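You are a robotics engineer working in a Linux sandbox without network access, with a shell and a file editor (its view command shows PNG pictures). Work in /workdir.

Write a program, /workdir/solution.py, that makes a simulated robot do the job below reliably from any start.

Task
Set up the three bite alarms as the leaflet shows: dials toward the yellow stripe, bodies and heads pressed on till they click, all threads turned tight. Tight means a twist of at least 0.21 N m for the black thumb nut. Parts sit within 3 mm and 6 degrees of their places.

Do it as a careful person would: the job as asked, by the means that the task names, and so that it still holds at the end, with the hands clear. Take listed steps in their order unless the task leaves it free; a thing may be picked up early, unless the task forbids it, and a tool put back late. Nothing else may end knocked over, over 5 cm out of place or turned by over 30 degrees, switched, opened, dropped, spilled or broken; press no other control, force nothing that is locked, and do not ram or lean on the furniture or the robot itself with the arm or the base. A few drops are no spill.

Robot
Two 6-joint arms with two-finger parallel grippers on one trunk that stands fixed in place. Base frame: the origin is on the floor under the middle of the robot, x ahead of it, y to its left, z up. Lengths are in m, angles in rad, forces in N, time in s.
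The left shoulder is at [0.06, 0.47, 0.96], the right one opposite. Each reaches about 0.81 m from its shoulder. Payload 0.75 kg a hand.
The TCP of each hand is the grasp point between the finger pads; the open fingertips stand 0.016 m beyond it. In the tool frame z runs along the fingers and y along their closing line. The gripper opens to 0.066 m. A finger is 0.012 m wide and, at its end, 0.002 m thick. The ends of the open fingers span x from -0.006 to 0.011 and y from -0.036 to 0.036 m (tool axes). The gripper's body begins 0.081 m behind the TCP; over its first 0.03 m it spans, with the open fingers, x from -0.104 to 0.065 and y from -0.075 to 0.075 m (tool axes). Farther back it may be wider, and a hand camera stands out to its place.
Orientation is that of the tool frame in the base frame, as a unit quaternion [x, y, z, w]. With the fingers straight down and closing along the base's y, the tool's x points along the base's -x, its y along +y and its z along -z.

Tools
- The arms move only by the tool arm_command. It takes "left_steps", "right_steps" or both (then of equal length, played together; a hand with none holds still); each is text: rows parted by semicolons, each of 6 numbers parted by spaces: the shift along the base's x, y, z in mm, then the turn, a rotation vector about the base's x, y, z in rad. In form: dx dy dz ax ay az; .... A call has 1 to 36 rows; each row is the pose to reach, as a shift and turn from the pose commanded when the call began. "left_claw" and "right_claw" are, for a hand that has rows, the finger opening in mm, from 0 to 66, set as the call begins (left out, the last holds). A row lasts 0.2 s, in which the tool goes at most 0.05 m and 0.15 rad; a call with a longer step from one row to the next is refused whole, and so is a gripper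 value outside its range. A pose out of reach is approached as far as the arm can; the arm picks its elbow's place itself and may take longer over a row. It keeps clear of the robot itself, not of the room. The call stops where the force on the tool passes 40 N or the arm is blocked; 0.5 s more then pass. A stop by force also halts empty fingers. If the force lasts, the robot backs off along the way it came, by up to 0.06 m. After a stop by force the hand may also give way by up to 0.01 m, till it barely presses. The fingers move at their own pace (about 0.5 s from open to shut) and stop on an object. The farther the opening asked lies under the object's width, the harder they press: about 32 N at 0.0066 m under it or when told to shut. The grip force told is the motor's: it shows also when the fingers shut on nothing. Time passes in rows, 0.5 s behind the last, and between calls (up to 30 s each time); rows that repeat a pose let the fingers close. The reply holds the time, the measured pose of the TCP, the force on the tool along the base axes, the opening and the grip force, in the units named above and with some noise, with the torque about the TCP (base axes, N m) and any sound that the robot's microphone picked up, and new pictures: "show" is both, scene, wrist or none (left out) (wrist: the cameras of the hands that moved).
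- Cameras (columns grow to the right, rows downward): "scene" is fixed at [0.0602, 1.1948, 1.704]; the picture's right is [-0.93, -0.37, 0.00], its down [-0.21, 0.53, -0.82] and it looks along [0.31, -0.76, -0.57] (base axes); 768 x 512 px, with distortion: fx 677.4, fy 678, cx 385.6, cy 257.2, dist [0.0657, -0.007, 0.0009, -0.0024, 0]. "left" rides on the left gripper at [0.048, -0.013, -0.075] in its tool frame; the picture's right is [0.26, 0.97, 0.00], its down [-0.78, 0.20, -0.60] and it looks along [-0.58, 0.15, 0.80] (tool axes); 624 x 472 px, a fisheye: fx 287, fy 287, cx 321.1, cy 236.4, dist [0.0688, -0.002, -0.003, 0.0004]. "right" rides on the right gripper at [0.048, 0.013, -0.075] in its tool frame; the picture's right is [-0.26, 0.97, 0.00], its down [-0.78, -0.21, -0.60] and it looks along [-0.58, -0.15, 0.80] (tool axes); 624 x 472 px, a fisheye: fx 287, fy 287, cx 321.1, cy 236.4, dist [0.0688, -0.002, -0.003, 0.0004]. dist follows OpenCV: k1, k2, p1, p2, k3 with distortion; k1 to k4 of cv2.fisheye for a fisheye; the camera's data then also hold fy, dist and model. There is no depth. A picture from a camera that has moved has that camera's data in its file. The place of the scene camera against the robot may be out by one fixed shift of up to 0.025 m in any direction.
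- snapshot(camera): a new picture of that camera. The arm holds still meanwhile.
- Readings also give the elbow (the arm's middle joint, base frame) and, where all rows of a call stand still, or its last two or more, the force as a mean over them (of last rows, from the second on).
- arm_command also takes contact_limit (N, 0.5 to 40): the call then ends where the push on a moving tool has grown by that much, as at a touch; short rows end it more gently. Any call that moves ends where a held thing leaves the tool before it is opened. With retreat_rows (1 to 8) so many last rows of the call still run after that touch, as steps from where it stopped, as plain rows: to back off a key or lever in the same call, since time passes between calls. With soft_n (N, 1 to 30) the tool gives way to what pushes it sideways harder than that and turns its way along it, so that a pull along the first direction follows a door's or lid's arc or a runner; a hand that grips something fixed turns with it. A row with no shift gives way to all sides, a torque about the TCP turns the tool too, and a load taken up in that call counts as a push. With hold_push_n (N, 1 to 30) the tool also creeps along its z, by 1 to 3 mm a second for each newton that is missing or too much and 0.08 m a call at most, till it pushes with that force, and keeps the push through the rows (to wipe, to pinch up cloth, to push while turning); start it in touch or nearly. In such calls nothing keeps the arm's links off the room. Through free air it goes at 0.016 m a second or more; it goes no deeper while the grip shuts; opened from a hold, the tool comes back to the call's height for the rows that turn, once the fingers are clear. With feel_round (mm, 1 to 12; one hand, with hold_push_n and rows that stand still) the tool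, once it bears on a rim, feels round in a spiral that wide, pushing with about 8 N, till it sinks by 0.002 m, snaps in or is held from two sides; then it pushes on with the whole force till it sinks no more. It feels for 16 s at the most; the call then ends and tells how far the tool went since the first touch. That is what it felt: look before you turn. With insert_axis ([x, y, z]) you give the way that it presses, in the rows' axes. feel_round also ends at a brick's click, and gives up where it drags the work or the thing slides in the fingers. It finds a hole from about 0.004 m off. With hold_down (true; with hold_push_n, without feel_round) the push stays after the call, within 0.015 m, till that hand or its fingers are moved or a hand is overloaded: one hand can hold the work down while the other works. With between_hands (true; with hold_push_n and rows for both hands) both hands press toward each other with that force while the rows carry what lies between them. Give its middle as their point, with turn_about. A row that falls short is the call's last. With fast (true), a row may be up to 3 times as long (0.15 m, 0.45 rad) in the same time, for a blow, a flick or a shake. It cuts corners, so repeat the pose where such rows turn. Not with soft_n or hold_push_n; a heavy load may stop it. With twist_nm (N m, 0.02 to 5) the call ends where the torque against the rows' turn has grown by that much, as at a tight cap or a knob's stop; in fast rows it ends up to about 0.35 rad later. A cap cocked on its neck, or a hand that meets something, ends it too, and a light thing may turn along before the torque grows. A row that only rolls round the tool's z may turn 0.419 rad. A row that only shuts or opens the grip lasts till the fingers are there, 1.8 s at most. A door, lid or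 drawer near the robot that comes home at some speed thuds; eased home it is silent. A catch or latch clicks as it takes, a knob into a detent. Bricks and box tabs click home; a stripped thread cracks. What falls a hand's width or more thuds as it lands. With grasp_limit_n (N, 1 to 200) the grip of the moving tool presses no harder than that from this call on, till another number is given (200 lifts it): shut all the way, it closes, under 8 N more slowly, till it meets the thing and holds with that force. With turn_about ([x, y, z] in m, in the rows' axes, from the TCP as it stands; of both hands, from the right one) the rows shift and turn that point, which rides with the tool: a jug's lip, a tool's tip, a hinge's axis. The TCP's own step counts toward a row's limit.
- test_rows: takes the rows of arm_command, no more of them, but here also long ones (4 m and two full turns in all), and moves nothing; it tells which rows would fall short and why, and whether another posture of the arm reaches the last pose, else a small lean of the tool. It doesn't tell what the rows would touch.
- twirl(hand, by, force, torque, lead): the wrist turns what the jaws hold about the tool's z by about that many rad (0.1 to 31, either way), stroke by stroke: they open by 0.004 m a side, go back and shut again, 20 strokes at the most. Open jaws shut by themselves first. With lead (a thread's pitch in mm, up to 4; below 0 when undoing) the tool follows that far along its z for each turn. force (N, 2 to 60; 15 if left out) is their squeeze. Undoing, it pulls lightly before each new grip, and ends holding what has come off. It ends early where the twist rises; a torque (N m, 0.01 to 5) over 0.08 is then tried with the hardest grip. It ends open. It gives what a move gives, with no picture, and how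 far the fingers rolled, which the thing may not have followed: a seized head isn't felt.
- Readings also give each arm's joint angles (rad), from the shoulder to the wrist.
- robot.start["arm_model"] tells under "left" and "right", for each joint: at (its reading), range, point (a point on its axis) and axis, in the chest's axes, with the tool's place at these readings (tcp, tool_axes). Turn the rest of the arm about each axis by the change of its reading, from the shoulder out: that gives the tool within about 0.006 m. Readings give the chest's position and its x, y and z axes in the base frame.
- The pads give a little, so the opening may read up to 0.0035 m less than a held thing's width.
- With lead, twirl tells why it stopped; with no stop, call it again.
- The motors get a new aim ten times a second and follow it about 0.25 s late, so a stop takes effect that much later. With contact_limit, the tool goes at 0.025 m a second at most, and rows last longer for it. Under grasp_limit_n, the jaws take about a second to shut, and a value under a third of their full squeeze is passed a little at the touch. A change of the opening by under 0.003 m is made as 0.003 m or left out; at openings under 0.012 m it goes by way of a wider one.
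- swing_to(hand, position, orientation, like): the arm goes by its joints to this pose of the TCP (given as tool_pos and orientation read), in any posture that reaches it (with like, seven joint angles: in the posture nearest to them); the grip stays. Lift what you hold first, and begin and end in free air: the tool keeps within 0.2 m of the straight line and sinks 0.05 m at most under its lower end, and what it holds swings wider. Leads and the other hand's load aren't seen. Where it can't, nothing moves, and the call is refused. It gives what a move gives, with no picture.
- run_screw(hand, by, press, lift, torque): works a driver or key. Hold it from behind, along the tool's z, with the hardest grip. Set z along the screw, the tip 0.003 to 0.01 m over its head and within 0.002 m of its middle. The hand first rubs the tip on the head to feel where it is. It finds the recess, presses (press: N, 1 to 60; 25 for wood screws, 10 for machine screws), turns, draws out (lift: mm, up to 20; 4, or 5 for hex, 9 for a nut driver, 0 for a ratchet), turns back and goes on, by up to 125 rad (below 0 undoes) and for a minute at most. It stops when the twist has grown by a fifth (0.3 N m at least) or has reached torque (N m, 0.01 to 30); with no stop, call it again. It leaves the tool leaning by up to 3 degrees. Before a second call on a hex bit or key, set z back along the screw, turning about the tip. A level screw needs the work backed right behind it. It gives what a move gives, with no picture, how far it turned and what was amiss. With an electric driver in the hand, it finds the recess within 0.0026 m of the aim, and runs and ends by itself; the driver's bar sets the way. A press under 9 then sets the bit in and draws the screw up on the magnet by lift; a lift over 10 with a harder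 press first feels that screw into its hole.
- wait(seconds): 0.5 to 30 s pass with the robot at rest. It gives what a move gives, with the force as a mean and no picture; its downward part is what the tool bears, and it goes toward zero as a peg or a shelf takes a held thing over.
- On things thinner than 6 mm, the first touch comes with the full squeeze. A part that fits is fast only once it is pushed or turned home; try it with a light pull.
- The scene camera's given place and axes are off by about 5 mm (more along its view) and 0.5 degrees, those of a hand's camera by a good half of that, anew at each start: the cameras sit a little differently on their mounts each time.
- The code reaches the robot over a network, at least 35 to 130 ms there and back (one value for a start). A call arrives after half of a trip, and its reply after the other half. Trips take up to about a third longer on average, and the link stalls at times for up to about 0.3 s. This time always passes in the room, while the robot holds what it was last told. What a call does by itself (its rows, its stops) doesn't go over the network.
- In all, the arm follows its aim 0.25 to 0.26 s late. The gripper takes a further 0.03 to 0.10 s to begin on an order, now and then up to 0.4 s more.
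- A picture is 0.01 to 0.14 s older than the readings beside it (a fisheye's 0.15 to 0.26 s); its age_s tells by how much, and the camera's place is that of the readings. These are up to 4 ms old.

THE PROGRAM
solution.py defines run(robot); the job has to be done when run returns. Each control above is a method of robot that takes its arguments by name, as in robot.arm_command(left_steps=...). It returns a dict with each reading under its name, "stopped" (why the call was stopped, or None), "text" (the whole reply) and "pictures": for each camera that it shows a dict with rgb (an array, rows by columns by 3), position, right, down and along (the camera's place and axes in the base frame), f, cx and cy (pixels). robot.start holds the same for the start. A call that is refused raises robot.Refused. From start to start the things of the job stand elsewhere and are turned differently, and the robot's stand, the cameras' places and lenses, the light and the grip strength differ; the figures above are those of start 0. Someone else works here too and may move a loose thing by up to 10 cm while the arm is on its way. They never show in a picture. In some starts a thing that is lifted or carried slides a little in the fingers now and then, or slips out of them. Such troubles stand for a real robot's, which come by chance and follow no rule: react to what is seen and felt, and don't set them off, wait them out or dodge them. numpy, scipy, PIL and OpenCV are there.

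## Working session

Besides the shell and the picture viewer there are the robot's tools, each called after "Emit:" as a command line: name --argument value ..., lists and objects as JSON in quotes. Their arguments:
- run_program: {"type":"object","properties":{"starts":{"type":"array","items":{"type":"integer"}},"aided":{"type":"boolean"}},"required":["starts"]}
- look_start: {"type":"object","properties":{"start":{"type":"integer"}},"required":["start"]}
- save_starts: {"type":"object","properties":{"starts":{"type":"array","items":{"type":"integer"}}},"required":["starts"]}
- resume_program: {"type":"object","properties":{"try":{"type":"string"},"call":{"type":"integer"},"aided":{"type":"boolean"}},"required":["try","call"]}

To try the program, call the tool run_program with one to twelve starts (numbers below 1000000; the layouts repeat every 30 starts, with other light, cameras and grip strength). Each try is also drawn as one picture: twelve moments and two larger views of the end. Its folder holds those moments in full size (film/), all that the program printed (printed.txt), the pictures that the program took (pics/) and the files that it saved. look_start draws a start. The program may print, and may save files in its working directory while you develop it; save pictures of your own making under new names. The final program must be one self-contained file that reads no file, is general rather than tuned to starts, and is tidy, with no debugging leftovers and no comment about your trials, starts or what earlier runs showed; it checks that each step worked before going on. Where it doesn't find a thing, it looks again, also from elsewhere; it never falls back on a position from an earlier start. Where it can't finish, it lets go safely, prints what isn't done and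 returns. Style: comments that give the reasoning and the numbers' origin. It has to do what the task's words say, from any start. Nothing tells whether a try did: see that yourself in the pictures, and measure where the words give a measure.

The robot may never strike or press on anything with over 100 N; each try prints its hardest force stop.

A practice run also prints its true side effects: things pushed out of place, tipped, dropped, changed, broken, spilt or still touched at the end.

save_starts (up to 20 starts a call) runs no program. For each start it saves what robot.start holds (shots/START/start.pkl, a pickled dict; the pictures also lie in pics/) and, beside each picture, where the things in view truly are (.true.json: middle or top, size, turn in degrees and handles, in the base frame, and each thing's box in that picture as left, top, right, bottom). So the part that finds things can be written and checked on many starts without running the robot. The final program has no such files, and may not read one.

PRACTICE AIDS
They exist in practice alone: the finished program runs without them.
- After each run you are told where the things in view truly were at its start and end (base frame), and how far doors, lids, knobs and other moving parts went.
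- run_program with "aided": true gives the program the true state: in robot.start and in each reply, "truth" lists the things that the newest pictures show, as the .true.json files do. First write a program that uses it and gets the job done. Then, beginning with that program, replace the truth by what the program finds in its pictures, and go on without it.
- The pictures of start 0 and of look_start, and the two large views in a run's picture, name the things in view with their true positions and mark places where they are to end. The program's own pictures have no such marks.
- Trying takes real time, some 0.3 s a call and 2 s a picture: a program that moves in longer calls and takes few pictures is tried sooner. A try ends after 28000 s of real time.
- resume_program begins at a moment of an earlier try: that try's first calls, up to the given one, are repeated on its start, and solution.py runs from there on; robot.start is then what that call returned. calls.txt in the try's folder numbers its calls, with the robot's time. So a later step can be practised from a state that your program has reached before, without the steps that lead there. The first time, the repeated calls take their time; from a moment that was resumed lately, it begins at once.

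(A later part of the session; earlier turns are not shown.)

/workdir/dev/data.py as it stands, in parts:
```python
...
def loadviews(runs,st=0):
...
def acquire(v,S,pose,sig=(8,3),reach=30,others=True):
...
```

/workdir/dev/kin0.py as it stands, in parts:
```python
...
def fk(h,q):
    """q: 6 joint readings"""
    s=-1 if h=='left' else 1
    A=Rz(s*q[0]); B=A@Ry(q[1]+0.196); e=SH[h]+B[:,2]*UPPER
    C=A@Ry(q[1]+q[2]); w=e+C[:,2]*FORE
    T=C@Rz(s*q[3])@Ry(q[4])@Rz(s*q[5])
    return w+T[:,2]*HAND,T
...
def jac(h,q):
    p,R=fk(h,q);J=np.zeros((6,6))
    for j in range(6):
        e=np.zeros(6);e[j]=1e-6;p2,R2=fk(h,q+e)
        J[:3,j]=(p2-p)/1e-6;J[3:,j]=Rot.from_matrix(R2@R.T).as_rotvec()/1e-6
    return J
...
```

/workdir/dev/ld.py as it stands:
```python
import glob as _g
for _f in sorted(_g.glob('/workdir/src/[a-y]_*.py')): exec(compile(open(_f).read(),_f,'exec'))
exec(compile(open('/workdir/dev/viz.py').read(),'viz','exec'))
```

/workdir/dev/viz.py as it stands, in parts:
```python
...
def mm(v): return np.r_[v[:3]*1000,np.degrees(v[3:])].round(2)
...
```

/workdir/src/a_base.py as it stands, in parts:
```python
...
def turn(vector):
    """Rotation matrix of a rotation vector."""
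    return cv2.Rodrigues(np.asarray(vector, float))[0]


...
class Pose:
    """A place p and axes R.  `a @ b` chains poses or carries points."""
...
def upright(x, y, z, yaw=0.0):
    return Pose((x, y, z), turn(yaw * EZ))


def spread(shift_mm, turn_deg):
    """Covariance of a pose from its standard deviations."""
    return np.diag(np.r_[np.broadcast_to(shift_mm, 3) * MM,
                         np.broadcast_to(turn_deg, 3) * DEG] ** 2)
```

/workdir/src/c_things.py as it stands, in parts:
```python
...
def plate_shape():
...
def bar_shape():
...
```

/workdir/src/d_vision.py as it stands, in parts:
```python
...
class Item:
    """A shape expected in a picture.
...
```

Emit:
run_program --starts '[0,2]'

```text
start 0: the program ran to its end; ended at 152 s after 114 calls; force stops 0; side effects: none; picture: runs/006_start0/film.png
truly, at the start (base frame, m): square post middle [0.61, -0.218, 0.81], turned -90.0 degrees; square post middle [0.61, -0.282, 0.81], turned -90.0 degrees; buzz bar middle [0.456, 0.081, 0.754], turned -90.0 degrees; alarm battery middle [0.384, -0.256, 0.764], turned -110.0 degrees; alarm battery middle [0.646, -0.279, 0.764], turned -81.0 degrees; alarm battery middle [0.617, -0.39, 0.764], turned -111.0 degrees; black thumb nut middle [0.34, -0.107, 0.748], turned -102.0 degrees; black thumb nut middle [0.529, -0.26, 0.748], turned -106.0 degrees; red alarm body middle [0.459, 0.381, 0.773], turned -72.0 degrees; red alarm head middle [0.577, 0.453, 0.77], turned -70.0 degrees; green alarm body middle [0.469, 0.481, 0.773], turned -116.0 degrees; green alarm head middle [0.541, 0.275, 0.77], turned -89.0 degrees; blue alarm body middle [0.372, 0.25, 0.773], turned -97.0 degrees; blue alarm head middle [0.531, 0.347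, 0.77], turned -122.0 degrees
truly, at the end (base frame, m): square post middle [0.61, -0.218, 0.81], turned -90.0 degrees; square post middle [0.61, -0.282, 0.81], turned -90.0 degrees; buzz bar middle [0.456, 0.081, 0.754], turned -90.0 degrees; alarm battery middle [0.384, -0.256, 0.764], turned -110.0 degrees; alarm battery middle [0.646, -0.279, 0.764], turned -81.0 degrees; alarm battery middle [0.617, -0.39, 0.764], turned -111.0 degrees; black thumb nut middle [0.34, -0.107, 0.748], turned -102.0 degrees; black thumb nut middle [0.529, -0.26, 0.748], turned -106.0 degrees; red alarm body middle [0.459, 0.381, 0.773], turned -72.0 degrees; red alarm head middle [0.577, 0.453, 0.77], turned -70.0 degrees; green alarm body middle [0.469, 0.481, 0.773], turned -116.0 degrees; green alarm head middle [0.541, 0.275, 0.77], turned -89.0 degrees; blue alarm body middle [0.372, 0.25, 0.773], turned -97.0 degrees; blue alarm head middle [0.531, 0.347, 0.77], turned -122.0 degrees; leaflet middle [0.746, 0.458, 0.873], turned -91.0 degrees
skip [0.46, 0.0, 0.88] 0 30 0.6286716869718247
skip [0.53, -0.05, 0.86] 20 -20 0.6074044392709694

start 2: the program ran to its end; ended at 151 s after 114 calls; force stops 0; side effects: none; picture: runs/006_start2/film.png
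truly, at the start (base frame, m): square post middle [0.61, -0.218, 0.81], turned -90.0 degrees; square post middle [0.61, -0.282, 0.81], turned -90.0 degrees; buzz bar middle [0.408, 0.023, 0.754], turned -77.0 degrees; alarm battery middle [0.516, -0.262, 0.764], turned -101.0 degrees; alarm battery middle [0.67, -0.343, 0.764], turned -52.0 degrees; alarm battery middle [0.517, -0.318, 0.764], turned -91.0 degrees; black thumb nut middle [0.404, -0.196, 0.748], turned -53.0 degrees; black thumb nut middle [0.455, -0.325, 0.748], turned -122.0 degrees; red alarm body middle [0.366, 0.377, 0.773], turned -103.0 degrees; red alarm head middle [0.509, 0.503, 0.77], turned -58.0 degrees; green alarm body middle [0.486, 0.429, 0.773], turned -90.0 degrees; green alarm head middle [0.61, 0.239, 0.77], turned -95.0 degrees; blue alarm body middle [0.509, 0.251, 0.773], turned -56.0 degrees; blue alarm head middle [0.554, 0.331, 0.77], turned -91.0 degrees
truly, at the end (base frame, m): square post middle [0.61, -0.218, 0.81], turned -90.0 degrees; square post middle [0.61, -0.282, 0.81], turned -90.0 degrees; buzz bar middle [0.408, 0.023, 0.754], turned -77.0 degrees; alarm battery middle [0.516, -0.262, 0.764], turned -101.0 degrees; alarm battery middle [0.67, -0.343, 0.764], turned -52.0 degrees; alarm battery middle [0.517, -0.318, 0.764], turned -91.0 degrees; black thumb nut middle [0.404, -0.196, 0.748], turned -53.0 degrees; black thumb nut middle [0.455, -0.325, 0.748], turned -122.0 degrees; red alarm body middle [0.366, 0.377, 0.773], turned -103.0 degrees; red alarm head middle [0.509, 0.503, 0.77], turned -58.0 degrees; green alarm body middle [0.486, 0.429, 0.773], turned -90.0 degrees; green alarm head middle [0.61, 0.239, 0.77], turned -95.0 degrees; blue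 alarm body middle [0.509, 0.251, 0.773], turned -56.0 degrees; blue alarm head middle [0.554, 0.331, 0.77], turned -91.0 degrees; leaflet middle [0.788, 0.492, 0.873], turned -98.0 degrees
skip [0.46, 0.0, 0.88] 0 30 0.6286716869718247
skip [0.53, -0.05, 0.86] 20 -20 0.6074044392709694
```

```bash
cd /workdir; cat > /tmp/t.py <<'EOF'
exec(open('/workdir/dev/ld.py').read());exec(open('/workdir/dev/data.py').read())
P=upright(.59,.05,.74);PL=plate_shape();BAR=bar_shape();out={}
for st,B in((0,upright(.456,.081,.74,0)),(2,upright(.408,.023,.74,13*DEG))):
    V=loadviews([f'006_start{st}'],st);L=pickle.load(open(f'/workdir/runs/006_start{st}/log.pkl','rb'));prev=None;out[st]=[]
    for v in V:
        l=L[int(v['name'].split('.')[1])]
        if l['tag'][:1]=='j': eye=prev[0]@prev[1].inv@v['eye']
        else: it,eye=acquire(v,PL,P)
        it=Item(PL,P);e2,cov=fit(v['pic'],[it]+v['others'],eye,spread(10,4),8);prev=e2,v['eye']
        out[st].append(dict(h=v['h'],q=v['q'],tool=v['tool'],mount=v['mount'],eye=e2,cov=cov,match=it.match,seen=it.seen,tag=l['tag'],qc=l.get('qs',[None])[-1],F=np.r_[v['r'][v['h']+'_ft_force'],v['r'][v['h']+'_moment']]))
for st in out:
    for o in out[st]:
        for k in('tool','mount','eye'): o[k]=(o[k].p,o[k].R)
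pickle.dump(out,open('/tmp/cal.pkl','wb'))
EOF
python3 /tmp/t.py; cat > /tmp/t2.py <<'EOF'
exec(open('/workdir/dev/ld.py').read())
Rot=Rotation;Rz=lambda a:turn([0,0,a]);Ry=lambda a:turn([0,a,0]);exec(open('/workdir/dev/kin0.py').read())
out=pickle.load(open('/tmp/cal.pkl','rb'))
for st in out:
    for o in out[st]:
        for k in('tool','mount','eye'): o[k]=Pose(*o[k])
        o['true']=o['eye']@o['mount'].inv
    for h in('left','right'):
        O=[o for o in out[st] if o['h']==h and o['tag']=='' and o['match']>.55 and o['seen']>150]
        def grav(q):
            p,T=fk(h,q);J=jac(h,q)
            return J[2]-0.1*np.cross(J[3:].T,T[:,2])[:,2]
        for o in O: o['g']=grav(o['q']);o['W']=np.linalg.cholesky(np.linalg.inv(o['cov']+spread(.5,.15))).T
        for mode in(0,1,2):
            def res(x,raw=False):
                r=[]
                for o in O:
                    dq=x[:6]+(x[12:18]*o['g'] if mode>0 else 0)
                    if mode==2: dq=dq+x[18:24]*np.tanh(o['g']/0.02)
                    T=Pose(*fk(h,o['q']+dq)); T=upright(x[6],x[7],0)@T
                    r.append(mm(o['true']-T) if raw else o['W']@(o['eye']-T@o['mount']))
                return np.array(r) if raw else np.r_[np.ravel(r),x[:6]/.05,x[6:12]/.002,x[12:18]/.2,x[18:]/.02]
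            r=least_squares(res,np.zeros(24),loss='soft_l1');print(st,h,len(O),'mode',mode,'off',(r.x[:6]*1000).round(),(r.x[6:8]*1000).round(1),(r.x[12:18]*1000).round(),(r.x[18:]*1000).round(),'rms',np.sqrt((res(r.x,True)**2).mean(0)))
    for j in(0,4):
        O=[o for o in out[st] if o['tag']=='j%d'%j];q0=O[-1]['qc']
        print('cmd ',[int(round((o['qc']-q0)[j]*1000)) for o in O]);print('read',[int(round((o['q']-q0)[j]*1000)) for o in O])
        J=jac('left',O[0]['q']);a=J[:3,j]/(J[:3,j]@J[:3,j])
        print('pos ',[round(float((o['tool'].p-fk('left',q0)[0])@a*1000),1) for o in O]);print('true',[round(float((o['true'].p-fk('left',q0)[0])@a*1000),1) for o in O])
    L=pickle.load(open(f'/workdir/runs/006_start{st}/log.pkl','rb'))
    for j in(1,2):
        O=[l for l in L if l['tag']=='j%d'%j];q0=O[-1]['qs'][-1];print('j',j,[(int(round((o['qs'][-1]-q0)[j]*1000)),int(round((np.delete(o['r']['left_joint angles'],2)-q0)[j]*1000))) for o in O])
EOF
python3 /tmp/t2.py | sed 's/  */ /g'
```

```text
0 left 13 mode 0 off [-17. 13. -27. 44. 27. -49.] [-3.9 3.3] [0. 0. 0. 0. 0. 0.] [0. 0. 0. 0. 0. 0.] rms [1.5 1.51 2.31 0.34 0.82 0.34]
0 left 13 mode 1 off [-15. 39. -43. 44. 28. -48.] [-5.3 5.4] [ 0. 38. -21. 112. 76. 0.] [0. 0. 0. 0. 0. 0.] rms [1.6 1.61 1.79 0.35 0.64 0.28]
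0 left 13 mode 2 off [-15. 36. -40. 44. 28. -48.] [-5.4 5.5] [ -0. 40. -29. 93. -68. 0.] [ 0. -5. 5. 1. 5. 0.] rms [1.6 1.63 1.77 0.35 0.63 0.28]
0 right 12 mode 0 off [ 3. 10. -12. -31. -1. -77.] [-5.4 0.9] [0. 0. 0. 0. 0. 0.] [0. 0. 0. 0. 0. 0.] rms [1.21 1.37 1.56 0.17 0.58 0.22]
0 right 12 mode 1 off [ 3. 14. -3. -29. -1. -77.] [-6.3 0.2] [ -0. -1. 52. 77. -35. 0.] [0. 0. 0. 0. 0. 0.] rms [1.11 1.44 1.45 0.18 0.49 0.19]
0 right 12 mode 2 off [ 2. 9. 2. -31. -2. -78.] [-6.5 0.4] [ -0. -6. 65. 160. -15. -0.] [ 0. -1. -0. -6. -1. 0.] rms [1.06 1.47 1.48 0.18 0.49 0.19]
cmd [2, 4, 6, 8, 10, 12, 10, 8, 6, 4, 2, 0, -2, -4, -6, -8, -10, -12, -6, 0]
read [1, 1, 3, 4, 8, 8, 8, 8, 8, 4, 4, 1, -1, -3, -4, -8, -10, -13, -13, -4]
pos [-0.4, 0.9, 3.2, 5.4, 8.6, 7.7, 7.9, 8.7, 9.0, 6.6, 5.7, 2.3, 0.3, -2.4, -3.2, -6.4, -7.0, -10.3, -10.2, -3.2]
true [-18.9, -17.5, -15.7, -13.4, -10.5, -10.8, -10.6, -10.4, -9.9, -12.4, -13.0, -16.8, -18.6, -21.0, -21.5, -23.8, -25.7, -28.3, -29.1, -22.4]
cmd [3, 6, 9, 12, 15, 18, 15, 12, 9, 6, 3, 0, -3, -6, -9, -12, -15, -18, -9, 0]
read [-13, -13, -13, -8, -8, -8, -8, -8, -6, -6, -10, -10, -12, -12, -20, -20, -29, -29, -27, -15]
pos [2.7, 3.7, 11.6, 17.1, 17.6, 18.7, 19.7, 20.3, 21.3, 20.8, 17.8, 17.3, 16.3, 15.8, 7.4, 7.4, -1.6, -1.6, 0.4, 12.1]
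true [62.1, 63.8, 69.7, 74.4, 76.7, 78.3, 78.6, 79.6, 80.3, 79.9, 77.1, 76.8, 76.2, 75.6, 66.5, 66.1, 59.0, 58.4, 58.5, 68.5]
j 1 [(8, -9), (16, -3), (24, 2), (32, 16), (40, 23), (48, 32), (40, 32), (32, 32), (24, 32), (16, 30), (8, 30), (0, 28), (-8, 19), (-16, 12), (-24, 4), (-32, -3), (-40, -12), (-48, -17), (-24, -19), (0, -19)]
j 2 [(4, 23), (8, 27), (12, 33), (16, 35), (20, 37), (24, 44), (20, 44), (16, 44), (12, 44), (8, 42), (4, 35), (0, 25), (-4, 25), (-8, 21), (-12, 16), (-16, 16), (-20, 7), (-24, 6), (-12, 6), (0, 16)]
2 left 14 mode 0 off [-24. 14. -25. 43. -38. 30.] [-18.4 0.6] [0. 0. 0. 0. 0. 0.] [0. 0. 0. 0. 0. 0.] rms [1.53 1.61 1.91 0.36 0.57 0.46]
2 left 14 mode 1 off [-23. 32. -39. 43. -38. 31.] [-19.2 1.5] [ 0. 28. -33. 77. 85. 0.] [0. 0. 0. 0. 0. 0.] rms [1.52 1.57 1.81 0.37 0.48 0.47]
2 left 14 mode 2 off [-24. 28. -34. 43. -38. 31.] [-19.3 1.5] [ 0. 27. -31. 120. 31. -0.] [-0. -4. 5. -2. 2. 0.] rms [1.51 1.55 1.8 0.37 0.47 0.46]
2 right 12 mode 0 off [ -24. 13. -18. 35. -21. -117.] [-13.6 0.3] [0. 0. 0. 0. 0. 0.] [0. 0. 0. 0. 0. 0.] rms [1.55 1.48 1.32 0.3 0.43 0.34]
2 right 12 mode 1 off [ -23. 8. -12. 36. -20. -114.] [-13. -0.4] [ 0. -10. 19. 71. 48. 0.] [0. 0. 0. 0. 0. 0.] rms [1.49 1.54 1.4 0.27 0.39 0.34]
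2 right 12 mode 2 off [ -23. 6. -10. 35. -20. -115.] [-13. -0.3] [ 0. -11. 19. 161. 12. -0.] [ 0. -1. 2. -6. 2. 0.] rms [1.42 1.49 1.4 0.28 0.41 0.33]
cmd [2, 4, 6, 8, 10, 12, 10, 8, 6, 4, 2, 0, -2, -4, -6, -8, -10, -12, -6, 0]
read [-3, -1, 1, 3, 4, 8, 8, 8, 8, 4, 3, 1, -1, -4, -6, -8, -8, -13, -10, -6]
pos [-1.1, 1.3, 3.3, 4.4, 6.7, 8.4, 8.5, 8.5, 8.4, 5.2, 4.8, 3.2, 0.0, -2.2, -4.1, -6.4, -7.1, -11.0, -9.0, -4.9]
true [8.9, 10.4, 13.5, 14.4, 15.7, 18.3, 18.4, 18.3, 18.4, 15.5, 14.5, 13.1, 10.3, 7.3, 5.6, 4.0, 2.4, -1.2, -0.9, 3.8]
cmd [3, 6, 9, 12, 15, 18, 15, 12, 9, 6, 3, 0, -3, -6, -9, -12, -15, -18, -9, 0]
read [-15, -15, -15, -15, -6, -3, -3, -1, -3, -5, -13, -13, -13, -15, -15, -22, -29, -29, -24, -19]
pos [6.7, 7.7, 10.3, 14.0, 22.1, 24.6, 24.7, 27.7, 23.7, 23.7, 14.5, 14.6, 14.1, 12.6, 11.1, 3.4, -2.4, -2.8, 0.3, 7.1]
true [3.3, 6.2, 9.9, 12.9, 22.4, 24.0, 24.4, 25.3, 23.5, 23.1, 14.4, 14.2, 13.5, 12.3, 11.1, 2.9, -3.5, -3.7, -1.5, 6.1]
j 1 [(8, -9), (16, 0), (24, 5), (32, 14), (40, 25), (48, 30), (40, 30), (32, 30), (24, 30), (16, 30), (8, 30), (0, 28), (-8, 23), (-16, 14), (-24, 7), (-32, -3), (-40, -10), (-48, -17), (-24, -19), (0, -16)]
j 2 [(4, 23), (8, 28), (12, 32), (16, 37), (20, 40), (24, 42), (20, 42), (16, 42), (12, 40), (8, 33), (4, 30), (0, 25), (-4, 25), (-8, 21), (-12, 21), (-16, 18), (-20, 13), (-24, 7), (-12, 7), (0, 16)]
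```

```bash
cd /workdir; cat > /tmp/t3.py <<'EOF'
exec(open('/workdir/dev/ld.py').read());exec(open('/workdir/dev/data.py').read())
Rot=Rotation;Rz=lambda a:turn([0,0,a]);Ry=lambda a:turn([0,a,0]);exec(open('/workdir/dev/kin0.py').read())
out=pickle.load(open('/tmp/cal.pkl','rb'))
P=upright(.59,.05,.74);PL=plate_shape();BAR=bar_shape()
for st,B in((0,upright(.456,.081,.74,0)),(2,upright(.408,.023,.74,13*DEG))):
    V=loadviews([f'006_start{st}'],st);D=[]
    for v,o in zip(V,out[st]):
        for k in('tool','mount','eye'): o[k]=Pose(*o[k])
        o['true']=o['eye']@o['mount'].inv
        if o['tag']: continue
        b=Item(BAR,B+[-.005 if st==0 else -.015,0,0],spread([8,8,.1],[.1,.1,2]));pl=Item(PL,P)
        e,c=fit(v['pic'],[pl,b]+v['others'],o['eye'],o['cov']*4,25)
        if b.seen>200 and b.match>.5 and pl.seen>150: D.append(mm(B-b.pose)); o['eye']=e;o['cov']=c;o['true']=e@o['mount'].inv
    print(st,'plate offset',np.median(D,0),np.std(D,0),len(D))
    for h in('left','right'):
        O=[o for o in out[st] if o['h']==h and o['tag']=='' and o['match']>.55 and o['seen']>150]
        for o in O:
            p,T=fk(h,o['q']);J=jac(h,o['q']);o['g']=J[2]-0.1*np.cross(J[3:].T,T[:,2])[:,2];o['W']=np.linalg.cholesky(np.linalg.inv(o['cov']+spread(.5,.15))).T
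            o['s']=np.tanh(J.T@o['F']/np.array([1,1,1,.15,.5,.05]))
        for mode in('','tool','toolrot','base','dir','gain'):
            def res(x,raw=False):
                r=[]
                for o in O:
                    dq=x[:6]+x[12:18]*o['g'];y=x[18:]
                    if mode=='dir': dq=dq+y*o['s']
                    if mode=='gain': dq=dq+y*o['q']
                    T=Pose(*fk(h,o['q']+dq)); T=upright(x[6],x[7],0)@T
                    if mode=='tool': T=T@Pose(y[:3])
                    if mode=='toolrot': T=T@(Pose()+y)
                    if mode=='base': T=(Pose()+y)@T
                    r.append(mm(o['true']-T) if raw else o['W']@(o['eye']-T@o['mount']))
                return np.array(r) if raw else np.r_[np.ravel(r),x[:6]/.05,x[6:12]/.02,x[12:18]/.1,x[18:]/.02]
            r=least_squares(res,np.zeros(24),loss='soft_l1');print(st,h[0],mode,(r.x[:6]*1000).round(),(r.x[6:8]*1000).round(1),(r.x[12:18]*1000).round(),(r.x[18:]*1000).round(),'rms',np.sqrt((res(r.x,True)**2).mean(0)).round(1),round(r.cost))
EOF
python3 /tmp/t3.py | sed 's/  */ /g; s/\. / /g'
```

```text
0 plate offset [ 0.89 -0.07 0.01 0 0.01 -0.14] [0.38 0.34 0.01 0.03 0.01 0.19] 8
0 l [-16 19 -23 44 28 -48.] [-4.7 4 ] [-0 7 27 73 22 0.] [0 0 0 0 0 0.] rms [1.2 1.1 0.9 0.3 0.5 0.3] 40
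0 l tool [-17 4 -16 43 25 -48.] [-3.2 2.2] [-0 -3 15 73 16 -0.] [2 0 2 0 0 0.] rms [0.8 1.3 0.7 0.3 0.5 0.2] 36
0 l toolrot [-16 -3 -7 41 26 -42.] [-0.6 0.2] [ 0 -4 5 -51 9 -0.] [ 1 1 1 3 -9 5.] rms [0.8 1 0.7 0.4 0.4 0.2] 30
0 l base [-14 -31 2 47 27 -48.] [2.8 2.3] [ 0 -36 24 41 -33 0.] [ 3 2 -10 4 -6 1.] rms [0.7 0.6 0.8 0.3 0.3 0.3] 27
0 l dir [-14 22 -31 43 28 -46.] [-4.4 5.1] [ 0 10 5 113 30 0.] [ 0 -2 -0 1 -0 2.] rms [1.2 1.1 0.6 0.3 0.5 0.3] 37
0 l gain [ -4 7 -74 42 19 -49.] [-8.2 5.7] [ 0 -43 -15 1 -10 -0.] [-19 -6 17 5 10 -0.] rms [0.8 0.7 0.5 0.3 0.3 0.3] 25
0 r [ 2 2 6 -29 -1 -78.] [-6.5 1.3] [ 0 -16 65 58 -36 0.] [0 0 0 0 0 0.] rms [0.9 0.9 1.1 0.1 0.4 0.2] 36
0 r tool [ 2 15 -10 -30 2 -79.] [-4.7 1 ] [ 0 8 22 72 50 0.] [ 3 1 -0 0 0 0.] rms [0.4 1.5 0.6 0.2 0.2 0.2] 26
0 r toolrot [ 5 14 -5 -26 1 -71.] [-2.5 0.7] [-0 14 13 48 16 0.] [ 2 0 -0 3 -6 -7.] rms [0.5 1 0.6 0.3 0.2 0.2] 22
0 r base [ 6 -38 14 -20 0 -75.] [ 2.3 -5.2] [ 0 -37 28 44 -43 0.] [ 2 -5 -14 -12 -8 2.] rms [0.4 0.6 0.8 0.1 0.2 0.2] 17
0 r dir [ 1 12 4 -30 1 -79.] [-7.2 1 ] [ -0 -3 78 66 -82 -0.] [ 0 -2 2 2 -3 -3.] rms [0.8 1 1.1 0.1 0.3 0.2] 32
0 r gain [ 4 -2 -28 -29 -4 -81.] [-7.5 1.5] [-0 -9 7 -5 41 0.] [-4 11 13 7 2 3.] rms [0.9 0.6 0.9 0.2 0.2 0.3] 26
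2 plate offset [ 1.65 -0.73 0.01 0.01 0 0.31] [0.32 0.49 0 0.02 0 0.29] 4
2 l [-24 25 -35 44 -38 30.] [-19.5 1.5] [ 0 13 -16 72 53 0.] [0 0 0 0 0 0.] rms [1.7 1.6 1.6 0.4 0.4 0.5] 45
2 l tool [-24 8 -20 42 -39 31.] [-17.9 -1.2] [-0 2 -4 63 55 0.] [2 1 2 0 0 0.] rms [1.3 1.7 1.6 0.4 0.4 0.5] 42
2 l toolrot [-19 6 -13 43 -40 30.] [-14.5 -1 ] [ -0 11 -21 -7 17 0.] [ 1 1 2 -2 -8 -4.] rms [1.2 1.8 1.8 0.4 0.3 0.5] 36
2 l base [-15 -6 -10 50 -40 34.] [0.5 1.8] [ -0 -16 -8 24 -24 0.] [ 1 2 -9 3 -15 2.] rms [1.2 1.8 1.7 0.3 0.3 0.4] 28
2 l dir [-25 25 -40 43 -37 30.] [-19.9 1.2] [ 0 14 -29 71 62 -0.] [ 0 0 1 0 -2 -1.] rms [1.7 1.6 1.5 0.4 0.4 0.4] 44
2 l gain [-14 6 -50 42 -39 31.] [-21.6 2.9] [ -0 -49 14 4 18 0.] [-13 -12 9 2 1 -1.] rms [1.6 1.6 1.6 0.4 0.3 0.5] 36
2 r [ -25 -1 -5 36 -20 -117.] [-13.6 0.6] [ -0 -22 35 50 21 0.] [0 0 0 0 0 0.] rms [1.3 1.4 1.1 0.2 0.4 0.2] 44
2 r tool [ -24 3 -10 36 -17 -116.] [-11 1.6] [-0 -8 18 92 79 -0.] [ 4 -0 0 0 0 0.] rms [0.9 1.6 0.7 0.2 0.2 0.2] 34
2 r toolrot [ -19 3 -5 41 -18 -107.] [-7.7 0.6] [-0 1 -5 21 29 -0.] [ 2 -1 -0 4 -11 -8.] rms [1 1 0.6 0.3 0.2 0.2] 27
2 r base [ -14 -35 5 49 -18 -112.] [ 1.4 -6.4] [ -0 -42 15 58 -24 -0.] [ 2 -7 -13 -13 -11 -2.] rms [0.7 0.8 0.9 0.2 0.2 0.2] 22
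2 r dir [ -23 7 -7 36 -19 -115.] [-13.3 -0 ] [ 0 -11 36 83 4 -0.] [ 1 -2 1 1 -2 2.] rms [1.3 1.3 1 0.2 0.3 0.2] 41
2 r gain [ -16 -1 -42 35 -20 -116.] [-14.1 -0.7] [ -0 -12 -12 3 79 -0.] [-8 12 14 4 1 1.] rms [1.3 1.1 1 0.3 0.2 0.2] 33
```

```bash
cd /workdir; cat > /tmp/t.py <<'EOF'
exec(open('/workdir/dev/ld.py').read())
Rot=Rotation;Rz=lambda a:turn([0,0,a]);Ry=lambda a:turn([0,a,0]);exec(open('/workdir/dev/kin0.py').read())
for st in(0,1):
  L=[l for l in pickle.load(open(f'/workdir/runs/005_start{st}/log.pkl','rb')) if l['tag'][:1]=='j']
  for part in(L[:96],L[96:]):
    E=np.array([l['qs'][-1]-np.delete(l['r']['left_joint angles'],2) for l in part]);W=np.array([np.r_[l['r']['left_ft_force'],l['r']['left_moment']] for l in part])
    J=jac('left',part[-1]['qs'][-1]);A=np.c_[E,np.ones(len(E))]
    C=np.linalg.lstsq(A,W,rcond=None)[0][:6].T
    print('K3',np.diag(J[:3,:3].T@C[:3,:3]).round(),'Kfull',np.diag(J.T@C).round(1),'res',(W-A@np.linalg.lstsq(A,W,rcond=None)[0]).std(0))
    P=np.linalg.pinv(J[:3].T);print('  lsq',np.array([P[:,j]@C[:3,j]/(P[:,j]@P[:,j]+1e-9) for j in range(6)]).round(),'tau amp',((W[:,:3]@J[:3,:3]).std(0)))
EOF
python3 /tmp/t.py | sed 's/  */ /g'
```

```text
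K3 [ -50. -37. -235.] Kfull [ -48.4 -37. -242.9 -12.9 -89.8 -1.5] res [2.08 1.03 1.05 0.07 0.15 0.02]
 lsq [ -59. -88. -289. -47. -143. 0.] tau amp [0.23 0.73 1.28]
K3 [ -62. -67. -162.] Kfull [ -56.1 -67.5 -164.6 -17.5 -97.6 -6.8] res [2.53 3.1 0.57 0.09 0.05 0.12]
 lsq [ -47. -101. -194. -162. -144. 0.] tau amp [0.85 0.9 1.36]
K3 [ -39. -34. -178.] Kfull [ -38.9 -34.4 -185.6 -17.1 -98.2 -1. ] res [1.96 0.99 0.96 0.06 0.12 0.03]
 lsq [ -46. -87. -218. -89. -163. 0.] tau amp [0.25 0.68 1.23]
K3 [ -63. -72. -151.] Kfull [ -70.8 -71.3 -153.1 -14.2 -95.5 -4.9] res [2.15 2.6 0.65 0.07 0.05 0.1 ]
 lsq [ -18. -111. -190. -138. -139. 0.] tau amp [0.8 0.86 1.06]
```

```bash
cd /workdir; ls -la . src dev runs; wc -l src/* dev/*.py
```

```text
.:
total 44
drwxr-xr-x  8 agent agent 4096 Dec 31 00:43 .
drwxr-xr-x 22 root  root  4096 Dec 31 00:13 ..
drwxr-xr-x  2 agent agent 4096 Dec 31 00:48 dev
drwxr-xr-x  2 agent agent 4096 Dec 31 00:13 pics
drwxr-xr-x  8 agent agent 4096 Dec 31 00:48 runs
drwxr-xr-x 32 agent agent 4096 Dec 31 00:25 shots
-rw-r--r--  1 agent agent 4728 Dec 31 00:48 solution.py
drwxr-xr-x  2 agent agent 4096 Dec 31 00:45 src
drwxr-xr-x  3 agent agent 4096 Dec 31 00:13 start0

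dev:
total 60
drwxr-xr-x 2 agent agent 4096 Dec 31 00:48 .
drwxr-xr-x 8 agent agent 4096 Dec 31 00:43 ..
-rw-r--r-- 1 agent agent 1954 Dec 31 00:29 camlib.py
-rw-r--r-- 1 agent agent 1362 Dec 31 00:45 data.py
-rw-r--r-- 1 agent agent 1296 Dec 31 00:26 ex1.py
-rw-r--r-- 1 agent agent 2008 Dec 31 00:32 ex2.py
-rw-r--r-- 1 agent agent  866 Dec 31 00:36 ex3.py
-rw-r--r-- 1 agent agent 1215 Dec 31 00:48 ex4.py
-rw-r--r-- 1 agent agent 1541 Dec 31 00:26 exlib.py
-rw-r--r-- 1 agent agent 3952 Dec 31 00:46 fitparts.py
-rw-r--r-- 1 agent agent 1955 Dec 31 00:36 kin0.py
-rw-r--r-- 1 agent agent  176 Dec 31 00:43 ld.py
-rw-r--r-- 1 agent agent  531 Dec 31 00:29 mont.py
-rw-r--r-- 1 agent agent 3716 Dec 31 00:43 viz.py
-rw-r--r-- 1 agent agent  593 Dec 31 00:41 zoom.py

runs:
total 32
drwxr-xr-x 8 agent agent 4096 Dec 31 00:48 .
drwxr-xr-x 8 agent agent 4096 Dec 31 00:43 ..
drwxr-xr-x 4 agent agent 4096 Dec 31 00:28 003_start0
drwxr-xr-x 4 agent agent 4096 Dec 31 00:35 004_start0
drwxr-xr-x 4 agent agent 4096 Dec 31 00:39 005_start0
drwxr-xr-x 4 agent agent 4096 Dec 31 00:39 005_start1
drwxr-xr-x 4 agent agent 4096 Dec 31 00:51 006_start0
drwxr-xr-x 4 agent agent 4096 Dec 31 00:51 006_start2

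src:
total 36
drwxr-xr-x 2 agent agent  4096 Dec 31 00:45 .
drwxr-xr-x 8 agent agent  4096 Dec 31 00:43 ..
-rw-r--r-- 1 agent agent  2162 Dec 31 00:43 a_base.py
-rw-r--r-- 1 agent agent  4185 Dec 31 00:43 b_shape.py
-rw-r--r-- 1 agent agent  2684 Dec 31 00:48 c_things.py
-rw-r--r-- 1 agent agent 10256 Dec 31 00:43 d_vision.py
   78 src/a_base.py
   97 src/b_shape.py
   57 src/c_things.py
  203 src/d_vision.py
   37 dev/camlib.py
   24 dev/data.py
   27 dev/ex1.py
   56 dev/ex2.py
   20 dev/ex3.py
   21 dev/ex4.py
   29 dev/exlib.py
   77 dev/fitparts.py
   42 dev/kin0.py
    3 dev/ld.py
   11 dev/mont.py
   60 dev/viz.py
   11 dev/zoom.py
  853 total
```

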